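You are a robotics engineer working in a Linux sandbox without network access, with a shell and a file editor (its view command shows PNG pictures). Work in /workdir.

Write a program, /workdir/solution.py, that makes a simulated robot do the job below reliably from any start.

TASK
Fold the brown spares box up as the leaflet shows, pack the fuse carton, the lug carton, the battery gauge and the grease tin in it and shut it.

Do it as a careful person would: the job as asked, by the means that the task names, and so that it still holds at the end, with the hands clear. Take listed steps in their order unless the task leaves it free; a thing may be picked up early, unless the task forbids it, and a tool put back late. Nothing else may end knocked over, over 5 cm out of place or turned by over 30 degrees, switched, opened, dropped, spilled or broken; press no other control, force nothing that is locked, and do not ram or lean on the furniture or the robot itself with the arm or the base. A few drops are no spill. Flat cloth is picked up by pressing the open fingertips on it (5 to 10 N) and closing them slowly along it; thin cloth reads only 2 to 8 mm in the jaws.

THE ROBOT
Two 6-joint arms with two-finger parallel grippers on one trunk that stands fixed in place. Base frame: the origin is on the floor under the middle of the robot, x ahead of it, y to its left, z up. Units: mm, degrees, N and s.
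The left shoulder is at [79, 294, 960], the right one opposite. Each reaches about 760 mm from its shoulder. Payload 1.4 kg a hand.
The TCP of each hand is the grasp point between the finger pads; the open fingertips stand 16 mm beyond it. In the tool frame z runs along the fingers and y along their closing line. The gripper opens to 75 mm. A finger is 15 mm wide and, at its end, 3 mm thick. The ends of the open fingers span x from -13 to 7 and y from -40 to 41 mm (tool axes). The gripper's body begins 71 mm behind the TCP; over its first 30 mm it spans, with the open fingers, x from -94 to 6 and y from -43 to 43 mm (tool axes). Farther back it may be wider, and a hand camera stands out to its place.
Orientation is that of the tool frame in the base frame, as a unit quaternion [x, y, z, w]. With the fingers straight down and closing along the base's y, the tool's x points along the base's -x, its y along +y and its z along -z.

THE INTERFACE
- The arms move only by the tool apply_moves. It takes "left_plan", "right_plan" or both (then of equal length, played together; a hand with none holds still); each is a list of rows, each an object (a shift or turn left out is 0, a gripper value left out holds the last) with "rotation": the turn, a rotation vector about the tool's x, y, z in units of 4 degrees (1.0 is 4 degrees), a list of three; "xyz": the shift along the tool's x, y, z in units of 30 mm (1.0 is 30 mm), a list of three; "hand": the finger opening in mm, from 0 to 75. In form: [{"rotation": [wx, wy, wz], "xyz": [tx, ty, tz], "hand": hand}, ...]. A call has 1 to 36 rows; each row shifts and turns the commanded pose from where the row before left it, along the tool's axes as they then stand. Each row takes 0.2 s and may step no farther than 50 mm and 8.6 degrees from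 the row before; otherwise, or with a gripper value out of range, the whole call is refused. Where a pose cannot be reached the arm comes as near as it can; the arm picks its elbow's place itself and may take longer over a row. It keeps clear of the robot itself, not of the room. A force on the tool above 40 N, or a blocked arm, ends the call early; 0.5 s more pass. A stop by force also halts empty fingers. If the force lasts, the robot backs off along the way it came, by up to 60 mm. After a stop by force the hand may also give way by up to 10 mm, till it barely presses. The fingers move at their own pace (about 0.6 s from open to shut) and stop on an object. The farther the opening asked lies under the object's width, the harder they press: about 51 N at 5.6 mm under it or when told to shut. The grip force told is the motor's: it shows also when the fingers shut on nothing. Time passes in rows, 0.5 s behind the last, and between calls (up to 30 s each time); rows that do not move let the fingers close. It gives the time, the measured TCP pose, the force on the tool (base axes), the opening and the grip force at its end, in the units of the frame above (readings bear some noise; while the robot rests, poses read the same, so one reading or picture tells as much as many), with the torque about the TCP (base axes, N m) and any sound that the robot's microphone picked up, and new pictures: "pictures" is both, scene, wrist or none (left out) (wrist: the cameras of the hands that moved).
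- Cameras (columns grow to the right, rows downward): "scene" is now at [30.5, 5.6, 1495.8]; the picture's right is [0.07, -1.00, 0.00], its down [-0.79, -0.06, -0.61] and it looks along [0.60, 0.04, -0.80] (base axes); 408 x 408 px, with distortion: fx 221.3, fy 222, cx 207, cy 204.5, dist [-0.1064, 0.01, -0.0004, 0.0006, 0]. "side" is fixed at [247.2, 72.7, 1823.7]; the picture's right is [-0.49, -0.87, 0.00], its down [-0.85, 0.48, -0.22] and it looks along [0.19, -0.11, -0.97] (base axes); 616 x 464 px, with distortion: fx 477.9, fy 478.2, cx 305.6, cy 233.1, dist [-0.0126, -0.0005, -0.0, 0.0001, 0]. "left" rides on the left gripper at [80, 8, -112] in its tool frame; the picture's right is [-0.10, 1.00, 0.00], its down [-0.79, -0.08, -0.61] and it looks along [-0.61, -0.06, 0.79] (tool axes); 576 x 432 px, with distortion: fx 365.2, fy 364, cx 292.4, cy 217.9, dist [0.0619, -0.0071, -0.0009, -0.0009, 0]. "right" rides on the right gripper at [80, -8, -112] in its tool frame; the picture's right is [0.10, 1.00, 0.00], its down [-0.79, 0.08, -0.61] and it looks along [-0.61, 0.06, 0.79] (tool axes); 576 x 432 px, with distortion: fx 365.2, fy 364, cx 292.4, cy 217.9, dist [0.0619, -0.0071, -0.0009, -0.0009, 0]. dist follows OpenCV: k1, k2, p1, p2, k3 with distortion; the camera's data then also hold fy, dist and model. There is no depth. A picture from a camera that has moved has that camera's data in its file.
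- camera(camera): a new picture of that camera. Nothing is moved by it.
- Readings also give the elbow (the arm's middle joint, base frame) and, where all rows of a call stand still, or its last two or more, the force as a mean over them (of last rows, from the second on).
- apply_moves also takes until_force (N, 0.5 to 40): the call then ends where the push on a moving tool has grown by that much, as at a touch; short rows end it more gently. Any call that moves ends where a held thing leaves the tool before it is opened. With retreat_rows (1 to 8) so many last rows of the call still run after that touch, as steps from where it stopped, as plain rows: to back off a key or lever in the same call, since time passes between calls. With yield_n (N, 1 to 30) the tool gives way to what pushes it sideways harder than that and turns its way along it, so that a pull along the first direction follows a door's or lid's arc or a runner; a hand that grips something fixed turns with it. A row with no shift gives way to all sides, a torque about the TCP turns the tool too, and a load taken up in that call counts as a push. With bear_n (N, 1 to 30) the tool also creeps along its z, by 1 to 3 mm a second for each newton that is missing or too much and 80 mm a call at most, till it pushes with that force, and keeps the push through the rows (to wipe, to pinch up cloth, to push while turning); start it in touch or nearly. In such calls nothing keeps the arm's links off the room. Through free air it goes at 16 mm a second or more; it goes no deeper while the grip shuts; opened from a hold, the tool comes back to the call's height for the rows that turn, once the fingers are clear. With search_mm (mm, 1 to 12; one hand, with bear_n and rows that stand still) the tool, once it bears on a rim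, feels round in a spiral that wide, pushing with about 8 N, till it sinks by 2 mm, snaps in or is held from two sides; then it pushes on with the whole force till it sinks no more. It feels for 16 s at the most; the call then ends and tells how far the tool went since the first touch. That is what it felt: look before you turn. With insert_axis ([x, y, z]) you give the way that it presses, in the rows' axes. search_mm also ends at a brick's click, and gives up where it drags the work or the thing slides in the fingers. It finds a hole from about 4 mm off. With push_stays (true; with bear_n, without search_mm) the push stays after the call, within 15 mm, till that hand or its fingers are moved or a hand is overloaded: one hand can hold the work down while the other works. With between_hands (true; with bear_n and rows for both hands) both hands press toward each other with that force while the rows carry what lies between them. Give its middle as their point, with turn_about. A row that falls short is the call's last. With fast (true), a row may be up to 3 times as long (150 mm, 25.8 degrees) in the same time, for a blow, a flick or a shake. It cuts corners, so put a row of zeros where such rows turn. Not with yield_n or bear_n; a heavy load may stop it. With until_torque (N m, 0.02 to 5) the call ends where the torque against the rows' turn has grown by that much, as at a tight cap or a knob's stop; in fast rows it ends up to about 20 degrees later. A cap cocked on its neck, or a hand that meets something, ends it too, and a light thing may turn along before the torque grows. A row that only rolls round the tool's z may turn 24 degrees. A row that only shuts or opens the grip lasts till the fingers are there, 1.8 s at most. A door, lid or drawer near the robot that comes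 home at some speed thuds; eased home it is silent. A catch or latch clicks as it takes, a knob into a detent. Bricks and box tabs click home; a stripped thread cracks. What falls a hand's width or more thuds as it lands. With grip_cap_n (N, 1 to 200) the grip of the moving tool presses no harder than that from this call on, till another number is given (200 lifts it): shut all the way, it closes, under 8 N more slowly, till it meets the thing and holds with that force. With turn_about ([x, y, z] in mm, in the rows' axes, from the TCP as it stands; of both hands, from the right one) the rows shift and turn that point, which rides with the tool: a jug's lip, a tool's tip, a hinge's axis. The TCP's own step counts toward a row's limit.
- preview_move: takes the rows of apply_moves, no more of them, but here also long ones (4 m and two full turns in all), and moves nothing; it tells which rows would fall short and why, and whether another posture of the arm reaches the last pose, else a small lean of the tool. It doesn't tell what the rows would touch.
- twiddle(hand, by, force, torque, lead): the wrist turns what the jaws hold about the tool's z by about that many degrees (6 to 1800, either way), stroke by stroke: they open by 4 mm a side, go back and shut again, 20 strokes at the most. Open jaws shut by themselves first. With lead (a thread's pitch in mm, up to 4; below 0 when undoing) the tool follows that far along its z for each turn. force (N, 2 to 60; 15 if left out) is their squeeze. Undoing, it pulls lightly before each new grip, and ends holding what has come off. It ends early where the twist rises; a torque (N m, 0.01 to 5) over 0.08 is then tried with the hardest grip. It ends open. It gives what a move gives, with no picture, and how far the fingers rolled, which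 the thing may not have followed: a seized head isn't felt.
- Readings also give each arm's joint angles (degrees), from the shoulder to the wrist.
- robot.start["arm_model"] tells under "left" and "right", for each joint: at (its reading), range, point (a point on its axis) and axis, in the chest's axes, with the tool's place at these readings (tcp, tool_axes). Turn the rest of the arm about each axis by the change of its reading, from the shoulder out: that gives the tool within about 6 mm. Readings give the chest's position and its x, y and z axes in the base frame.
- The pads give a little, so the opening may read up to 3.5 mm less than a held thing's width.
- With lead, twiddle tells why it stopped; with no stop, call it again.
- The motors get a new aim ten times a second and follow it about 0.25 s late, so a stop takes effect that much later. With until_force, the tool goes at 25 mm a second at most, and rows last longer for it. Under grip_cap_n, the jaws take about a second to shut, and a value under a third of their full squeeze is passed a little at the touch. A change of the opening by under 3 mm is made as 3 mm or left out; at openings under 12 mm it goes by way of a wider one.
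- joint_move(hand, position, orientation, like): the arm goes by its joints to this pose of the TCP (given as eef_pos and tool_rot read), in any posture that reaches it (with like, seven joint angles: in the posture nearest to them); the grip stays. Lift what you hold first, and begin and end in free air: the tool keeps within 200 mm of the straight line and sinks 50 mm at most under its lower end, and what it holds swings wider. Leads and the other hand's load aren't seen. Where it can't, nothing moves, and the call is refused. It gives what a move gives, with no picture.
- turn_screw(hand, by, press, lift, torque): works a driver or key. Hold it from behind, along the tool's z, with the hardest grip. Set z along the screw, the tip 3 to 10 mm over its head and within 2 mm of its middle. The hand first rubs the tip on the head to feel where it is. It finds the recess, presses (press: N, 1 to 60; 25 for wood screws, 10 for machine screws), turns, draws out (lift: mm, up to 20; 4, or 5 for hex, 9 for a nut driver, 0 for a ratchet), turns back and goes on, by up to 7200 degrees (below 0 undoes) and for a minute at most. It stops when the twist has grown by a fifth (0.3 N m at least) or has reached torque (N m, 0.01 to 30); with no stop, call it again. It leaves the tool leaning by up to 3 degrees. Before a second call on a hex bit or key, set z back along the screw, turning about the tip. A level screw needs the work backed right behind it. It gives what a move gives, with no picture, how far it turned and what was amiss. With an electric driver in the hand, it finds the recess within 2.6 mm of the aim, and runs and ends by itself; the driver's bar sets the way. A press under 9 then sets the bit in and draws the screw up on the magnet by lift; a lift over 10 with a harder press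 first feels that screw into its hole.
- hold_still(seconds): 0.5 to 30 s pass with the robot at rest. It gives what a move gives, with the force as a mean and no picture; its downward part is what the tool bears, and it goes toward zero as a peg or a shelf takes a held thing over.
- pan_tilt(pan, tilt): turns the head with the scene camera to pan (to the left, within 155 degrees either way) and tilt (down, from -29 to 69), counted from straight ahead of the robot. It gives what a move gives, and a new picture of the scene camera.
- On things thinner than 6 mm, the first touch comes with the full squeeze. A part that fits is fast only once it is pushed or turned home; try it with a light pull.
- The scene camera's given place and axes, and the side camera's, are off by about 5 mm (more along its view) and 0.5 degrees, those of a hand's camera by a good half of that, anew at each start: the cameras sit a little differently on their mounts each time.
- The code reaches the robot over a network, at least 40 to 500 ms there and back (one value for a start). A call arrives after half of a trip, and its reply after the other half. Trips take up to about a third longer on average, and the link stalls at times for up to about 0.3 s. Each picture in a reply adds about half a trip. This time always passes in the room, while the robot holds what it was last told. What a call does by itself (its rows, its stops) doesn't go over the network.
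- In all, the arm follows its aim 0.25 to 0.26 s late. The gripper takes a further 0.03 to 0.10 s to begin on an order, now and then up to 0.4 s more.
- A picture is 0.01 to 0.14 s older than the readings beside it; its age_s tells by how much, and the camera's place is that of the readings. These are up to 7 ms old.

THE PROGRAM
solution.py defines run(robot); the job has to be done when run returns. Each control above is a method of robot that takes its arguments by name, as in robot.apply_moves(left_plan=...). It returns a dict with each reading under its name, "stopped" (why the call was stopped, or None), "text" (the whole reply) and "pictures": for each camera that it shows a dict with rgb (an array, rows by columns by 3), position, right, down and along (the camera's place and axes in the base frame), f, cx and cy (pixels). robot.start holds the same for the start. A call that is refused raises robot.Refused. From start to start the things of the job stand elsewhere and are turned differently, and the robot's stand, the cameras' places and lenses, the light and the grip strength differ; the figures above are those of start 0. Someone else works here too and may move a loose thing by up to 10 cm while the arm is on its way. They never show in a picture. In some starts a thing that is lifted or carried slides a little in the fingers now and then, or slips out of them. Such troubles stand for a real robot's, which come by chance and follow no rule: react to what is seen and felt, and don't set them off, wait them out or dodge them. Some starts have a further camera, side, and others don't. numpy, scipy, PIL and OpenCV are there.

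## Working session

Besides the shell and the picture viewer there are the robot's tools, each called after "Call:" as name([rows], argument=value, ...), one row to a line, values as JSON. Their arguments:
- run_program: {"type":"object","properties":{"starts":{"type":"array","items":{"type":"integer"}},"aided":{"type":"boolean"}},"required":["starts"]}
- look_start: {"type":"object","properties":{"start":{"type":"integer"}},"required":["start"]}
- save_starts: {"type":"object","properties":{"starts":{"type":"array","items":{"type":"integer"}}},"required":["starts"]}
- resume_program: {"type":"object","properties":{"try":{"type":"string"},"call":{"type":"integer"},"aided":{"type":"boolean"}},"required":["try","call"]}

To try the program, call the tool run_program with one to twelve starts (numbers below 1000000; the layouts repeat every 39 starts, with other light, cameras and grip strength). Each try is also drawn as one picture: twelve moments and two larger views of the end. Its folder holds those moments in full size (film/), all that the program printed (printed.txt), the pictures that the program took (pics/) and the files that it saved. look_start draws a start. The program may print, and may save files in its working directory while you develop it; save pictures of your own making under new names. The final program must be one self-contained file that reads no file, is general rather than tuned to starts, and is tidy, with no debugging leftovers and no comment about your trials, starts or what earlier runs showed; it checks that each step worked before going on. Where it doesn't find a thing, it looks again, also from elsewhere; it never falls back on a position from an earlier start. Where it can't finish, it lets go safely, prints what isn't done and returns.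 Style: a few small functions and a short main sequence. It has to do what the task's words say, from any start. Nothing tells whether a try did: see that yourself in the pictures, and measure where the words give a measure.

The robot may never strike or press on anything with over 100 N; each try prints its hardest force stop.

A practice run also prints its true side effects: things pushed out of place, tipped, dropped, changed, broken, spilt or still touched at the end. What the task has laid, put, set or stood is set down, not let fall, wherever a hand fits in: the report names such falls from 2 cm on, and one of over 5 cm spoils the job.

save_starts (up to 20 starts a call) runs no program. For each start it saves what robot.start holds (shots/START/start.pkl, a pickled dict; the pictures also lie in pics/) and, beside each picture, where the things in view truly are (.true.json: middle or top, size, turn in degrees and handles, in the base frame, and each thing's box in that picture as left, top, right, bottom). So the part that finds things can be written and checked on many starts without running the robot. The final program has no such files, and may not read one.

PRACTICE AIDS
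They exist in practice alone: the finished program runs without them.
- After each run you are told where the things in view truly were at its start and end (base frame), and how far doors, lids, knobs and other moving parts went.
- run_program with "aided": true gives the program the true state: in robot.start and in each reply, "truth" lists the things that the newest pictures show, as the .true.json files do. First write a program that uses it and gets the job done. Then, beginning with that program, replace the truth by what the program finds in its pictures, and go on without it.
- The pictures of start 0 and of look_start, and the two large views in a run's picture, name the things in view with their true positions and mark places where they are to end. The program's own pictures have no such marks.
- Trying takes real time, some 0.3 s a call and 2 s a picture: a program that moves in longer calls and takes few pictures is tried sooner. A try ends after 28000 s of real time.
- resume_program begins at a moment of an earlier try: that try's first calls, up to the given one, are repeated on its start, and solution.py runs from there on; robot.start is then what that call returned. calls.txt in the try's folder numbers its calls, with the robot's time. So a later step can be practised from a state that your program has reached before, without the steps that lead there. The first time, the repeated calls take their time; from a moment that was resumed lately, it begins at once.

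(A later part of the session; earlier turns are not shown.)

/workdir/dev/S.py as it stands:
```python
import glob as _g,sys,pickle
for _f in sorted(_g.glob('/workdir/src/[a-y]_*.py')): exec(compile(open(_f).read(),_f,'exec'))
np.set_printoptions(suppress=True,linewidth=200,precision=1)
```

```bash
cd /workdir && for s in 0 2 12; do echo "== $s"; dev/q 076 $s 200 | sed -n '/packing/,$p' | head -50; done
```

```text
== 0
732 t1724 packing the fuse carton l [0 0] look_at [-3 3 -2.] 1.00 L0,0 held [-1 -0 -1.] 0.73 44.7 packed [1 2 0.] 0.99 [rbe=90 lbe=90 bw=38] {iw=99 wt=81}
753 t1768 packing the lug carton l [ 0 -15] look_at [-7 5 0.] 0.81 L-1,1 held [-1 -2 1.] 0.58 47.7 packed [ 1 2 -0.] 0.83 [] {iw=99 wt=81}
773 t1806 packing the battery gauge r [270 -15] look_at [-6 -4 0.] 0.72 L0,0 held [-3 9 1.] 0.41 57.5 packed [ 3 -3 2.] 0.68 [] {iw=99 wt=81}
794 t1849 packing the grease tin r [180 0] look_at [-2 2 0.] 0.75 L-1,-1 held [-1 7 0.] 0.41 48.6 packed [3 0 0.] 0.62 [] {iw=99 wt=81}
815 t1894 shutting the lid r [ 0 -1 0] [ 48 -34 22.] L-2,1 L0,1 L0,4
 830 bw90 lid46 flap45 box [ 0 -4.] 1 A [40 83.] B [-100 128.] edge [-66 148.] 
 833 bw90 lid46 flap62 box [ 0 -4.] 1 A [39 83.] B [-78 75.] edge [-65 136.] [ 1 6 1 9 -0 4.]
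 835 bw90 lid45 flap76 box [ 0 -4.] 1 A [39 83.] B [-74 68.] edge [-60 129.] [1 7 1 9 0 5.]
 837 bw90 lid44 flap85 box [ 0 -4.] 1 A [39 84.] B [-69 66.] edge [-55 126.] [1 2 2 9 1 6.]
 839 bw91 lid45 flap106 box [ 0 -5.] 1 A [39 84.] B [-55 63.] edge [-45 115.] [ 3 -5 0 9 1 6.]
 841 bw90 lid45 flap106 box [ 0 -5.] 1 A [39 83.] B [-55 63.] edge [-44 115.] [ 3 1 -3 8 0 5.]
 843 bw91 lid56 flap107 box [ 0 -5.] 1 A [33 76.] B [-59 62.] edge [-54 91.] [ 3 7 -3 10 17 5.]
 845 bw91 lid58 flap105 box [ 0 -5.] 1 A [31 75.] B [-61 61.] edge [-57 87.] [ 3 9 -2 9 16 6.]
 847 bw90 lid60 flap102 box [ 0 -5.] 1 A [30 73.] B [-64 58.] edge [-60 83.] [ 3 13 1 8 15 7.]
 849 bw90 lid60 flap99 box [ 0 -5.] 1 A [30 73.] B [-66 58.] edge [-62 82.] [ 3 15 2 8 14 8.]
 851 bw90 lid61 flap98 box [ 0 -5.] 1 A [30 73.] B [-68 57.] edge [-63 81.] [ 2 18 2 7 14 9.]
 853 bw90 lid61 flap96 box [ 0 -5.] 1 A [30 73.] B [-69 58.] edge [-65 81.] [ 2 20 1 7 14 10.]
 856 bw91 lid84 flap51 box [ 0 -5.] 1 A [26 55.] B [-108 129.] edge [-94 36.] 
 857 bw91 lid84 flap51 box [ 0 -5.] 1 A [26 55.] B [-108 129.] edge [-94 36.] again: the flap did not go in [385,103,-169 bw=91 lid=49 flap=48] {iw=99 wt=81 bw=49}
866 t1971 shutting the lid r [ 0 -1 -15] [ 48 -20 22.] L-2,0 L0,-2 L5,31? again: the box is not where it was [384,136,-169 lbe=92 bw=66] {iw=99 wt=81 lbe=86 bw=55}
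891 t2021 SLIDE l -1 [386 1 206.] L-1,2 [387,5,-155 bw=51] {iw=99 wt=81 lbe=87 ls=94}
903 t2057 shutting the lid r [ 0 -1 -15] [ 32 -34 22.] L0,1 L3,2 L8,40? again: the box is not where it was [376,42,-155 rbe=92 lbe=95] {e0,6,-0 iw=99 wt=81 rbe=87 lbe=87}
AssertionError
== 2
569 t1650 packing the fuse carton l [0 0] look_at [ 1 3 -3.] 0.98 L-1,-1 held [-0 -5 1.] 0.68 44.7 packed [ 4 -2 0.] 0.97 [lbe=90] {iw=99 wt=81}
589 t1699 packing the lug carton l [0 0] look_at [-3 1 -3.] 1.00 L1,1? held [-1 -3 1.] 0.68 47.7 packed [ 6 -2 0.] 1.00 [] {iw=99 wt=81}
611 t1753 packing the battery gauge r [270 0] look_at [-2 1 -2.] 0.90 L0,-1 held [-3 2 1.] 0.61 57.4 packed [-3 7 -4.] 0.63 [] {iw=99 wt=81}
632 t1811 packing the grease tin r [180 0] look_at [0 1 0.] 0.75 L0,0 held [-5 14 0.] 0.43 48.4 packed [-2 8 0.] 0.62 [365,33,-180 rbe=85 bw=38] {e1,4,0 iw=99 wt=81}
653 t1861 shutting the lid r [ 0 -1 0] [ 32 -20 22.] L1,4 L1,4 L0,0
 668 bw90 lid61 flap46 box [-0 -0.] -0 A [21 80.] B [-113 128.] edge [-87 105.] 
 671 bw90 lid62 flap60 box [-0 -0.] -0 A [20 79.] B [-87 73.] edge [-84 93.] [-4 5 3 2 -1 3.]
 673 bw90 lid62 flap73 box [-0 -0.] -0 A [20 79.] B [-81 66.] edge [-78 87.] [-4 5 2 2 -1 4.]
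 675 bw90 lid62 flap85 box [-0 -0.] -0 A [20 79.] B [-75 62.] edge [-72 83.] [-4 5 1 2 -1 5.]
 677 bw90 lid62 flap99 box [-0 -0.] -0 A [20 80.] B [-67 58.] edge [-63 79.] [-4 3 1 2 -1 5.]
 679 bw90 lid62 flap103 box [-0 -0.] -0 A [20 80.] B [-64 58.] edge [-61 78.] [-4 -0 1 2 -0 5.]
 681 bw90 lid78 flap97 box [-0 -0.] -0 A [15 63.] B [-67 63.] edge [-67 39.] [-5 5 -4 6 7 5.]
 683 bw90 lid84 flap95 box [-0 -0.] -0 A [14 58.] B [-67 61.] edge [-67 26.] [-5 6 -2 5 2 6.]
 686 bw88 lid95 flap84 box [-0 -0.] -0 A [16 49.] B [-115 126.] edge [-66 4.] 
 688 bw90 lid92 flap88 box [-0 -0.] -0 A [14 49.] B [-115 126.] edge [-66 4.] [rbe=90 bw=88 lid=95 flap=85] {iw=99 wt=81 bw=96 lid=82 flap=72}
 end[365,33,-180 iw=92 wt=87 fw=89 rfe=90 lfe=90 rbe=90 lbe=90 rs=90 ls=90 bw=88 lid=95 flap=85 rw=90 lw=92]
== 12
631 t1559 packing the fuse carton l [180 0] look_at [-3 -2 3.] 1.00 L-3,-1 held [ 0 5 -0.] 0.69 44.6 packed [ 2 3 -0.] 0.97 [] {bat off 715}
652 t1604 packing the lug carton l [ 0 -15] look_at [-4 -2 5.] 0.87 L-2,-1 held [ 1 -0 1.] 0.38 47.7 packed [ 2 -1 -0.] 0.73 [] {e-4,-2,-0}
673 t1644 packing the grease tin r [180 0] look_at [-3 1 0.] 0.84 L-1,-2 held [-0 5 0.] 0.54 48.6 packed [-0 4 0.] 0.55 [rbe=87]
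694 t1689 ASIDE battery gauge [ 352 -512 0.] look_at [ 2 3 -2.] 0.67 []
712 t1733 packing the battery gauge r [270 0] look_at [-2 -3 4.] 0.91 L-1,-2 held [-4 1 -1.] 0.58 57.6 packed [-1 -2 3.] 0.52 []
734 t1782 shutting the lid r [ 0 -1 0] [ 32 -20 22.] L-2,-2 L-2,0 L-2,-1
 749 bw90 lid58 flap46 box [2 1.] 0 A [23 82.] B [-117 127.] edge [-84 116.] 
 752 bw90 lid58 flap62 box [2 1.] 0 A [22 82.] B [-87 74.] edge [-80 103.] [-1 3 3 0 -1 3.]
 754 bw90 lid58 flap80 box [2 1.] 0 A [22 82.] B [-79 67.] edge [-72 94.] [-2 1 2 -0 -1 4.]
 756 bw90 lid58 flap96 box [2 1.] 0 A [22 82.] B [-69 62.] edge [-62 89.] [-2 -4 1 0 -0 5.]
 758 bw90 lid58 flap102 box [2 1.] 0 A [21 82.] B [-65 61.] edge [-59 88.] [-2 -1 -2 -1 -0 4.]
 760 bw90 lid92 flap88 box [2 1.] 0 A [16 48.] B [-41 67.] edge [-67 3.] [ 2 -25 -8 2 -10 4.]
 763 bw89 lid94 flap85 box [2 1.] 0 A [17 48.] B [-118 125.] edge [-67 4.] 
 765 bw89 lid93 flap86 box [2 1.] 0 A [16 48.] B [-118 126.] edge [-67 4.] [rbe=90 bw=88 lid=95 flap=86] {e-4,-3,0 flap=65}
 end[443,-34,170 iw=99 wt=80 fw=90 rfe=90 lfe=90 rbe=90 lbe=90 rs=90 ls=90 bw=88 lid=95 flap=86 rw=92 lw=92]
```

```bash
cd /workdir; cat dev/ps.py; cat dev/o1.py
```

```text
import re,sys,glob,subprocess,pickle,numpy as np
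# pinch statistics: name, rest before, w after squeeze, w after roll, d, rest after (from next truth/estimate)
import os
exec(open('/workdir/dev/S.py').read()) if False else None
K={'right side':('side',1),'left side':('side',-1),'right wing':('wing',1),'left wing':('wing',-1),'flap':'flap','top':'top'}
for run in sys.argv[1:]:
  for d in sorted(glob.glob('/workdir/runs/%s_start*'%run)):
    T=open(d+'/printed.txt').read(); looks=sorted(glob.glob(d+'/look_*.pkl')); out={}
    for m in re.finditer(r'\n(\d+) t\d+ DO lifting the ([a-z ]+) ([lr]) \[(.*?)\].*? w(\d+)>(\d+) d(-?\d+)>(-?\d+)',T):
        n=int(m[1]); name=K[m[2]]
        def at(k,step):
            fs=[f for f in looks if (int(f[-8:-4])>k if step>0 else int(f[-8:-4])<=k)][::step]
            for f in fs:
                x=pickle.load(open(f,'rb'))
                if x['kind']=='survey': return x['found'][1][name]
            return np.nan
        a,b=at(n,-1),at(n+3,1)
        out.setdefault(m[2][0]+m[2].split()[-1][0]+':'+m[3],[]).append('%d(w%s>%s d%s)%d'%(a,m[5],m[6],m[7],b))
    print(os.path.basename(d)[:3],d.split('start')[1],' | '.join(k+' '+' '.join(v) for k,v in out.items()))
# offline dry run of the planner on the saved layouts
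exec(open('S.py').read()); import u,time
exec(open('common.py').read())
class Rb:
    def __init__(s,st): s.start={**st,'text':''}
SHAKE=None
def make(s):
    st=u.start(s); w=World(Rb(st)); pic=st['pictures']['scene']; v=View(pic,white_balance(pic))
    for a in w.arms:
        B=a.balls(a.pose()); B[-6:,3]=55; v.hide(B); a.step=a.home
        if SHAKE: a.root=ROOTS[a.side]+SHAKE.normal(size=3)*(13,6,2)-5*EX; a.offset=SHAKE.normal(size=6)*(.6,.6,.4,2.5,2,3)+(0,-.9,-.6,0,0,0)
    w.table=Table(v); tr=u.truth(s); tb=tr['brown spares box']; w.box=Box(*tb['centre'][:2],tb['yaw'])
    w.items={n:Item(n,*tr[n]['centre'][:2],tr[n]['yaw']) for n in ITEM_NAMES if n in tr}; return w
def effect(t,way,rng=np.random.default_rng(0)):
    if isinstance(t,Pinch): return {t.name:t.goal+5}
    if isinstance(t,Wall):
        return {t.name:rng.uniform(88,94),**({(e,t.name[1]):-30 for e in('front ear','back ear')} if t.name[0]=='side' else {})}
    if isinstance(t,Ear): return {t.name:rng.uniform(81,92)}
    if isinstance(t,Roll): return dict(front=90,top=81,inner=98)
    if isinstance(t,Lift): return dict(back=19,flap=46)
    if isinstance(t,Shut): return dict(back=88,lid=92,flap=87)
    if isinstance(t,Raise): return dict(back=40,lid=7)
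    t.world.packed.add(t.name); del t.world.items[t.name]; return {}
def free(w):
    g=GRID.reshape(-1,3); ok=(w.box.gap(with_radii(g,48)[:,None])>0)&(abs(g[:,1])<480)&(g[:,0]>np.where(abs(g[:,1])>350,max(400,w.table.edge+58),w.table.edge+58))&w.table.before_leaflet(g+60*EX)
    w.free=ok.reshape(GRID.shape[:2])
def dry(s):
    globals()['SHAKE']=np.random.default_rng(s); w=make(s%39); log=[]; t0=time.time(); rng=np.random.default_rng(s); nd=0; tasks=all_tasks(w)
    try:
        for it in range(N):
            P=unfinished(w,tasks)
            if not P: break
            free(w); m=next(filter(None,moves(w,P)),None)
            if not m: raise Trouble(str(P[0]))
            f,a=m.func,m.args
            if f is perform:
                t=a[1]; way=t.ways[a[3]][1]; log.append({Raise:'U',Pack:'K'}.get(type(t),type(t).__name__[0]) if not(isinstance(t,Ear) and way[2]*t.s*t.f<0) else 'e'); w.box=w.box.bent(effect(t,way))
            elif f is set_aside: w.items[a[3].name]=a[3]; log.append('(%s %d,%d)'%(a[3].name[:3],a[3].x,a[3].y))
            elif f is tow and a[2].tip()[2]>TABLE+10:
                it=min(w.items.values(),key=lambda i:norm(i.place[:2]-a[2].tip()[:2])); w.items[it.name]=Item(it.name,*(it.place+a[3])); log.append('(TOW %s %d,%d)'%(it.name[:3],it.x,it.y))
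            else:
                nd+=1; p=a[-1][-1] if f is slide else vec(*w.box.place)+a[3]; log.append(('T' if f is tow else '.')+('[%d,%d,%d]'%tuple(p) if V else ''))
                w.box=w.box.moved(*(p+rng.normal(size=3)*(4,4,1.5)))
        else: log.append('LOOP')
    except Trouble as e: log.append(' FAIL '+str(e)[:30])
    globals()['W']=w
    print(s,'e%d'%w.table.edge,'%.0fs'%(time.time()-t0),'nd%d'%nd,''.join(log),flush=True)
N=50; V=len(sys.argv)<5
if __name__=='__main__':
    for s in map(int,sys.argv[1:]): dry(s)
```

```bash
cd /workdir && OMP_NUM_THREADS=1 python3 dev/ps.py 076 | cut -c1-520; cat dev/p
```

```text
076 0 ls:l 0(w35>0 d-5)-1 -1(w43>0 d-2)0 0(w37>12 d-5)0 0(w40>39 d-5)13 13(w44>37 d-2)33 33(w20>2 d1)64 | rs:r 0(w40>0 d-4)-1 -1(w44>43 d-1)16 16(w43>35 d1)35 | tt:r 0(w58>41 d4)7 7(w57>48 d5)12 12(w56>46 d5)19 | rw:l 0(w36>4 d-3)4 4(w34>0 d-5)4 4(w32>2 d-5)2 2(w32>1 d-5)1 1(w36>0 d-3)17 17(w37>29 d-2)37 | ff:l 0(w39>34 d2)16 16(w36>27 d0)34 | lw:r 0(w35>0 d-3)2 2(w34>0 d-3)2 2(w38>0 d1)6 6(w38>7 d1)6 6(w36>35 d1)22 22(w36>29 d2)39
076 12 ls:r 0(w41>37 d-4)14 14(w44>32 d-0)29 29(w6>4 d-3)59 | rs:r 0(w40>0 d-5)-1 -1(w41>0 d-3)0 0(w38>7 d-5)0 0(w39>10 d-5)0 0(w41>0 d-3)14 14(w41>34 d-3)36 | tt:r 0(w59>31 d5)7 7(w58>48 d5)12 12(w58>46 d6)20 | rw:l 0(w35>33 d-2)21 21(w36>28 d1)34 | lw:l 0(w38>34 d1)14 14(w36>28 d1)34 | ff:l 0(w38>35 d0)17 17(w36>26 d1)37
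076 16 rs:r 0(w39>9 d-5)0 0(w40>10 d-5)0 0(w40>10 d-4)10 10(w42>39 d-2)26 26(w37>35 d-3)27 27(w22>4 d-3)61 | ls:l 0(w40>40 d-4)17 17(w44>35 d1)37 | tt:l 0(w59>43 d7)10 10(w58>48 d7)19 | lw:r 0(w35>34 d-4)15 15(w36>30 d-0)30 30(w17>3 d-1)56 | ff:r 0(w40>34 d3)19 19(w36>25 d1)34 | rw:l 0(w36>35 d-1)18 18(w36>27 d1)38
076 2 rs:l 0(w44>42 d-3)16 16(w44>39 d-0)33 33(w23>4 d-2)57 | ls:l 0(w42>41 d-3)14 14(w43>32 d1)28 28(w39>34 d2)33 33(w23>2 d-0)63 | tt:l 0(w60>24 d7)11 11(w58>48 d7)18 | lw:r 0(w38>35 d-0)21 21(w36>29 d-0)33 | ff:r 0(w41>35 d2)13 13(w37>28 d0)33 | rw:r 0(w45>0 d6)4 4(w42>36 d3)23 23(w34>26 d-0)50
076 20 ls:r 0(w46>13 d0)6 6(w45>42 d0)25 25(w27>3 d4)72 | rs:r 0(w48>43 d0)16 16(w44>36 d-0)36 | tt:l 0(w58>0 d3)0 0(w59>0 d5)2 2(w58>23 d4)2 2(w58>41 d4)2 2(w58>27 d4)2 2(w59>42 d5)5 5(w58>48 d5)15
076 25 ls:l 0(w49>43 d-1)17 17(w43>38 d-1)29 29(w31>3 d-3)54 | rs:l 0(w48>43 d1)15 15(w44>37 d-0)36 | tt:r 0(w59>33 d6)8 8(w59>48 d8)14 14(w56>46 d6)20 | rw:l 0(w38>13 d-0)17 17(w37>31 d1)35 | ff:l 0(w41>35 d3)22 22(w35>29 d-0)40 | lw:r 0(w38>36 d-1)22 22(w36>29 d-0)38
076 3 rs:l 0(w50>29 d2)14 14(w44>35 d-0)32 32(w31>2 d1)60 | ls:l 0(w48>44 d1)22 22(w42>36 d1)39 | tt:l 0(w60>35 d8)4 4(w59>43 d7)12 12(w58>47 d8)19 | rw:l 0(w38>35 d-2)22 22(w36>31 d-1)34 | lw:l 0(w40>35 d5)13 13(w38>28 d4)34 | ff:l 0(w40>35 d0)18 18(w35>28 d-3)33
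076 8 rs:r 0(w47>43 d1)16 16(w43>37 d0)36 | ls:l 0(w44>43 d-3)17 17(w43>38 d-0)37 | tt:l 0(w60>31 d6)1 1(w62>41 d6)8 8(w58>43 d5)12 12(w58>45 d5)19 | ff:l 0(w36>35 d-3)16 16(w36>30 d-0)33 | rw:l 0(w37>35 d-2)23 23(w34>29 d-0)35 | lw:l 0(w40>34 d3)14 14(w36>29 d1)35
#!/bin/bash
grep -v '^$' $(ls -d /workdir/runs/*${2} | tail -1)/printed.txt | sed 's/np.float64//g; s/array//g; s/np.int64//g; s/  */ /g' | cut -c1-${1:-200}
```

```bash
cd /workdir && for s in 20 8 3 0; do echo "== $s"; dev/q 076 $s 190 | grep 'P top\|rolling' ; done
```

```text
== 20
363 t1106 P top l [-24 1] L0,0 w58>0 d3>-5 [468,28,158 iw=-2 wt=3 rbe=86]
377 t1138 P top l [-24 1] L-1,0 w59>0 d5>-3 [472,37,157]
391 t1170 P top l [-24 1] L0,0 w58>23 d4>-0 [474,42,157 wt=5]
405 t1202 P top l [-24 1] L-1,0 w58>41 d4>0 []
419 t1232 P top l [-24 1] L0,0 w58>27 d4>-1 [477,49,157]
433 t1262 P top l [-24 1] L-1,0 w59>42 d5>1 [480,55,157 wt=8]
447 t1292 P top l [-24 1] L-1,-1 w58>48 d5>-0 [iw=0 wt=17]
473 t1372 rolling the front wall over l [ 0 1 15] [25 45 3.] L0,-2 L-1,0 <2,4|48,34,8> <-17,-23|52,20,2> <-17,-20|57,22,3> <-21,-15|55,28,5> [iw=2 wt=14 fw=55 rfe=92 lfe=88 ls=86] {iw=9
511 t1468 rolling the front wall over l [25 1 0] [25 45 3.] L0,-1 L-1,6 <-25,-5|104,21,2> <-26,-1|107,25,2> <-16,23|112,25,1> [fw=112 rfe=58 lfe=153 rs=59 ls=66] {iw=23 wt=1 fw=96 lfe=5
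== 8
287 t876 P top l [24 -1] L2,-1 w60>31 d6>3 [rfe=85]
301 t907 P top l [24 -1] L2,0 w62>41 d6>3 [wt=2] {wt=9}
315 t937 P top l [24 -1] L2,0 w58>43 d5>-1 [333,98,7 wt=10]
329 t967 P top l [24 -1] L2,0 w58>45 d5>3 [333,108,6 wt=14 rfe=80] {wt=19 rfe=86}
343 t997 rolling the front wall over r [ 0 -1 -15] [-25 45 3.] L1,0 L0,1 <6,5|52,37,9> <4,1|90,42,10> <2,-2|90,90,13> <5,-3|91,98,35> *click [iw=35 wt=83 fw=91 rfe=92 lfe=90 rs=91 ls=90
== 3
283 t760 P top l [24 -1] L2,0 w60>35 d8>6 [] {wt=4 lfe=101}
297 t790 P top l [24 -1] L1,-2 w59>43 d7>5 [wt=4] {wt=12 lfe=101}
311 t820 P top l [24 -1] L1,-2 w58>47 d8>5 [368,69,-3 wt=12] {wt=19 lfe=101}
325 t850 rolling the front wall over r [ 0 -1 -15] [-25 45 3.] L1,-1 L0,-3 <9,4|52,37,7> <8,0|90,44,10> <5,-2|90,92,12> <9,-5|90,98,39> *click [iw=39 wt=98 fw=90 rfe=91 lfe=91] {iw=99 w
== 0
362 t906 P top r [24 -1] L-2,0 w58>41 d4>-0 [445,-8,21 wt=11 lbe=86] {wt=8}
376 t931 P top r [24 -1] L-2,0 w57>48 d5>-1 [wt=15]
390 t957 P top r [24 -1] L-2,0 w56>46 d5>-1 [446,-12,20 iw=2 wt=22]
417 t1024 rolling the front wall over r [ 0 -1 0] [-25 45 3.] L2,-1 L0,0 <1,2|43,42,10> <-2,-5|88,44,10> <-5,-5|90,94,13> <5,-7|90,98,38> *click [iw=98 wt=81 fw=90 rfe=90 lfe=90 ls=90]
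```

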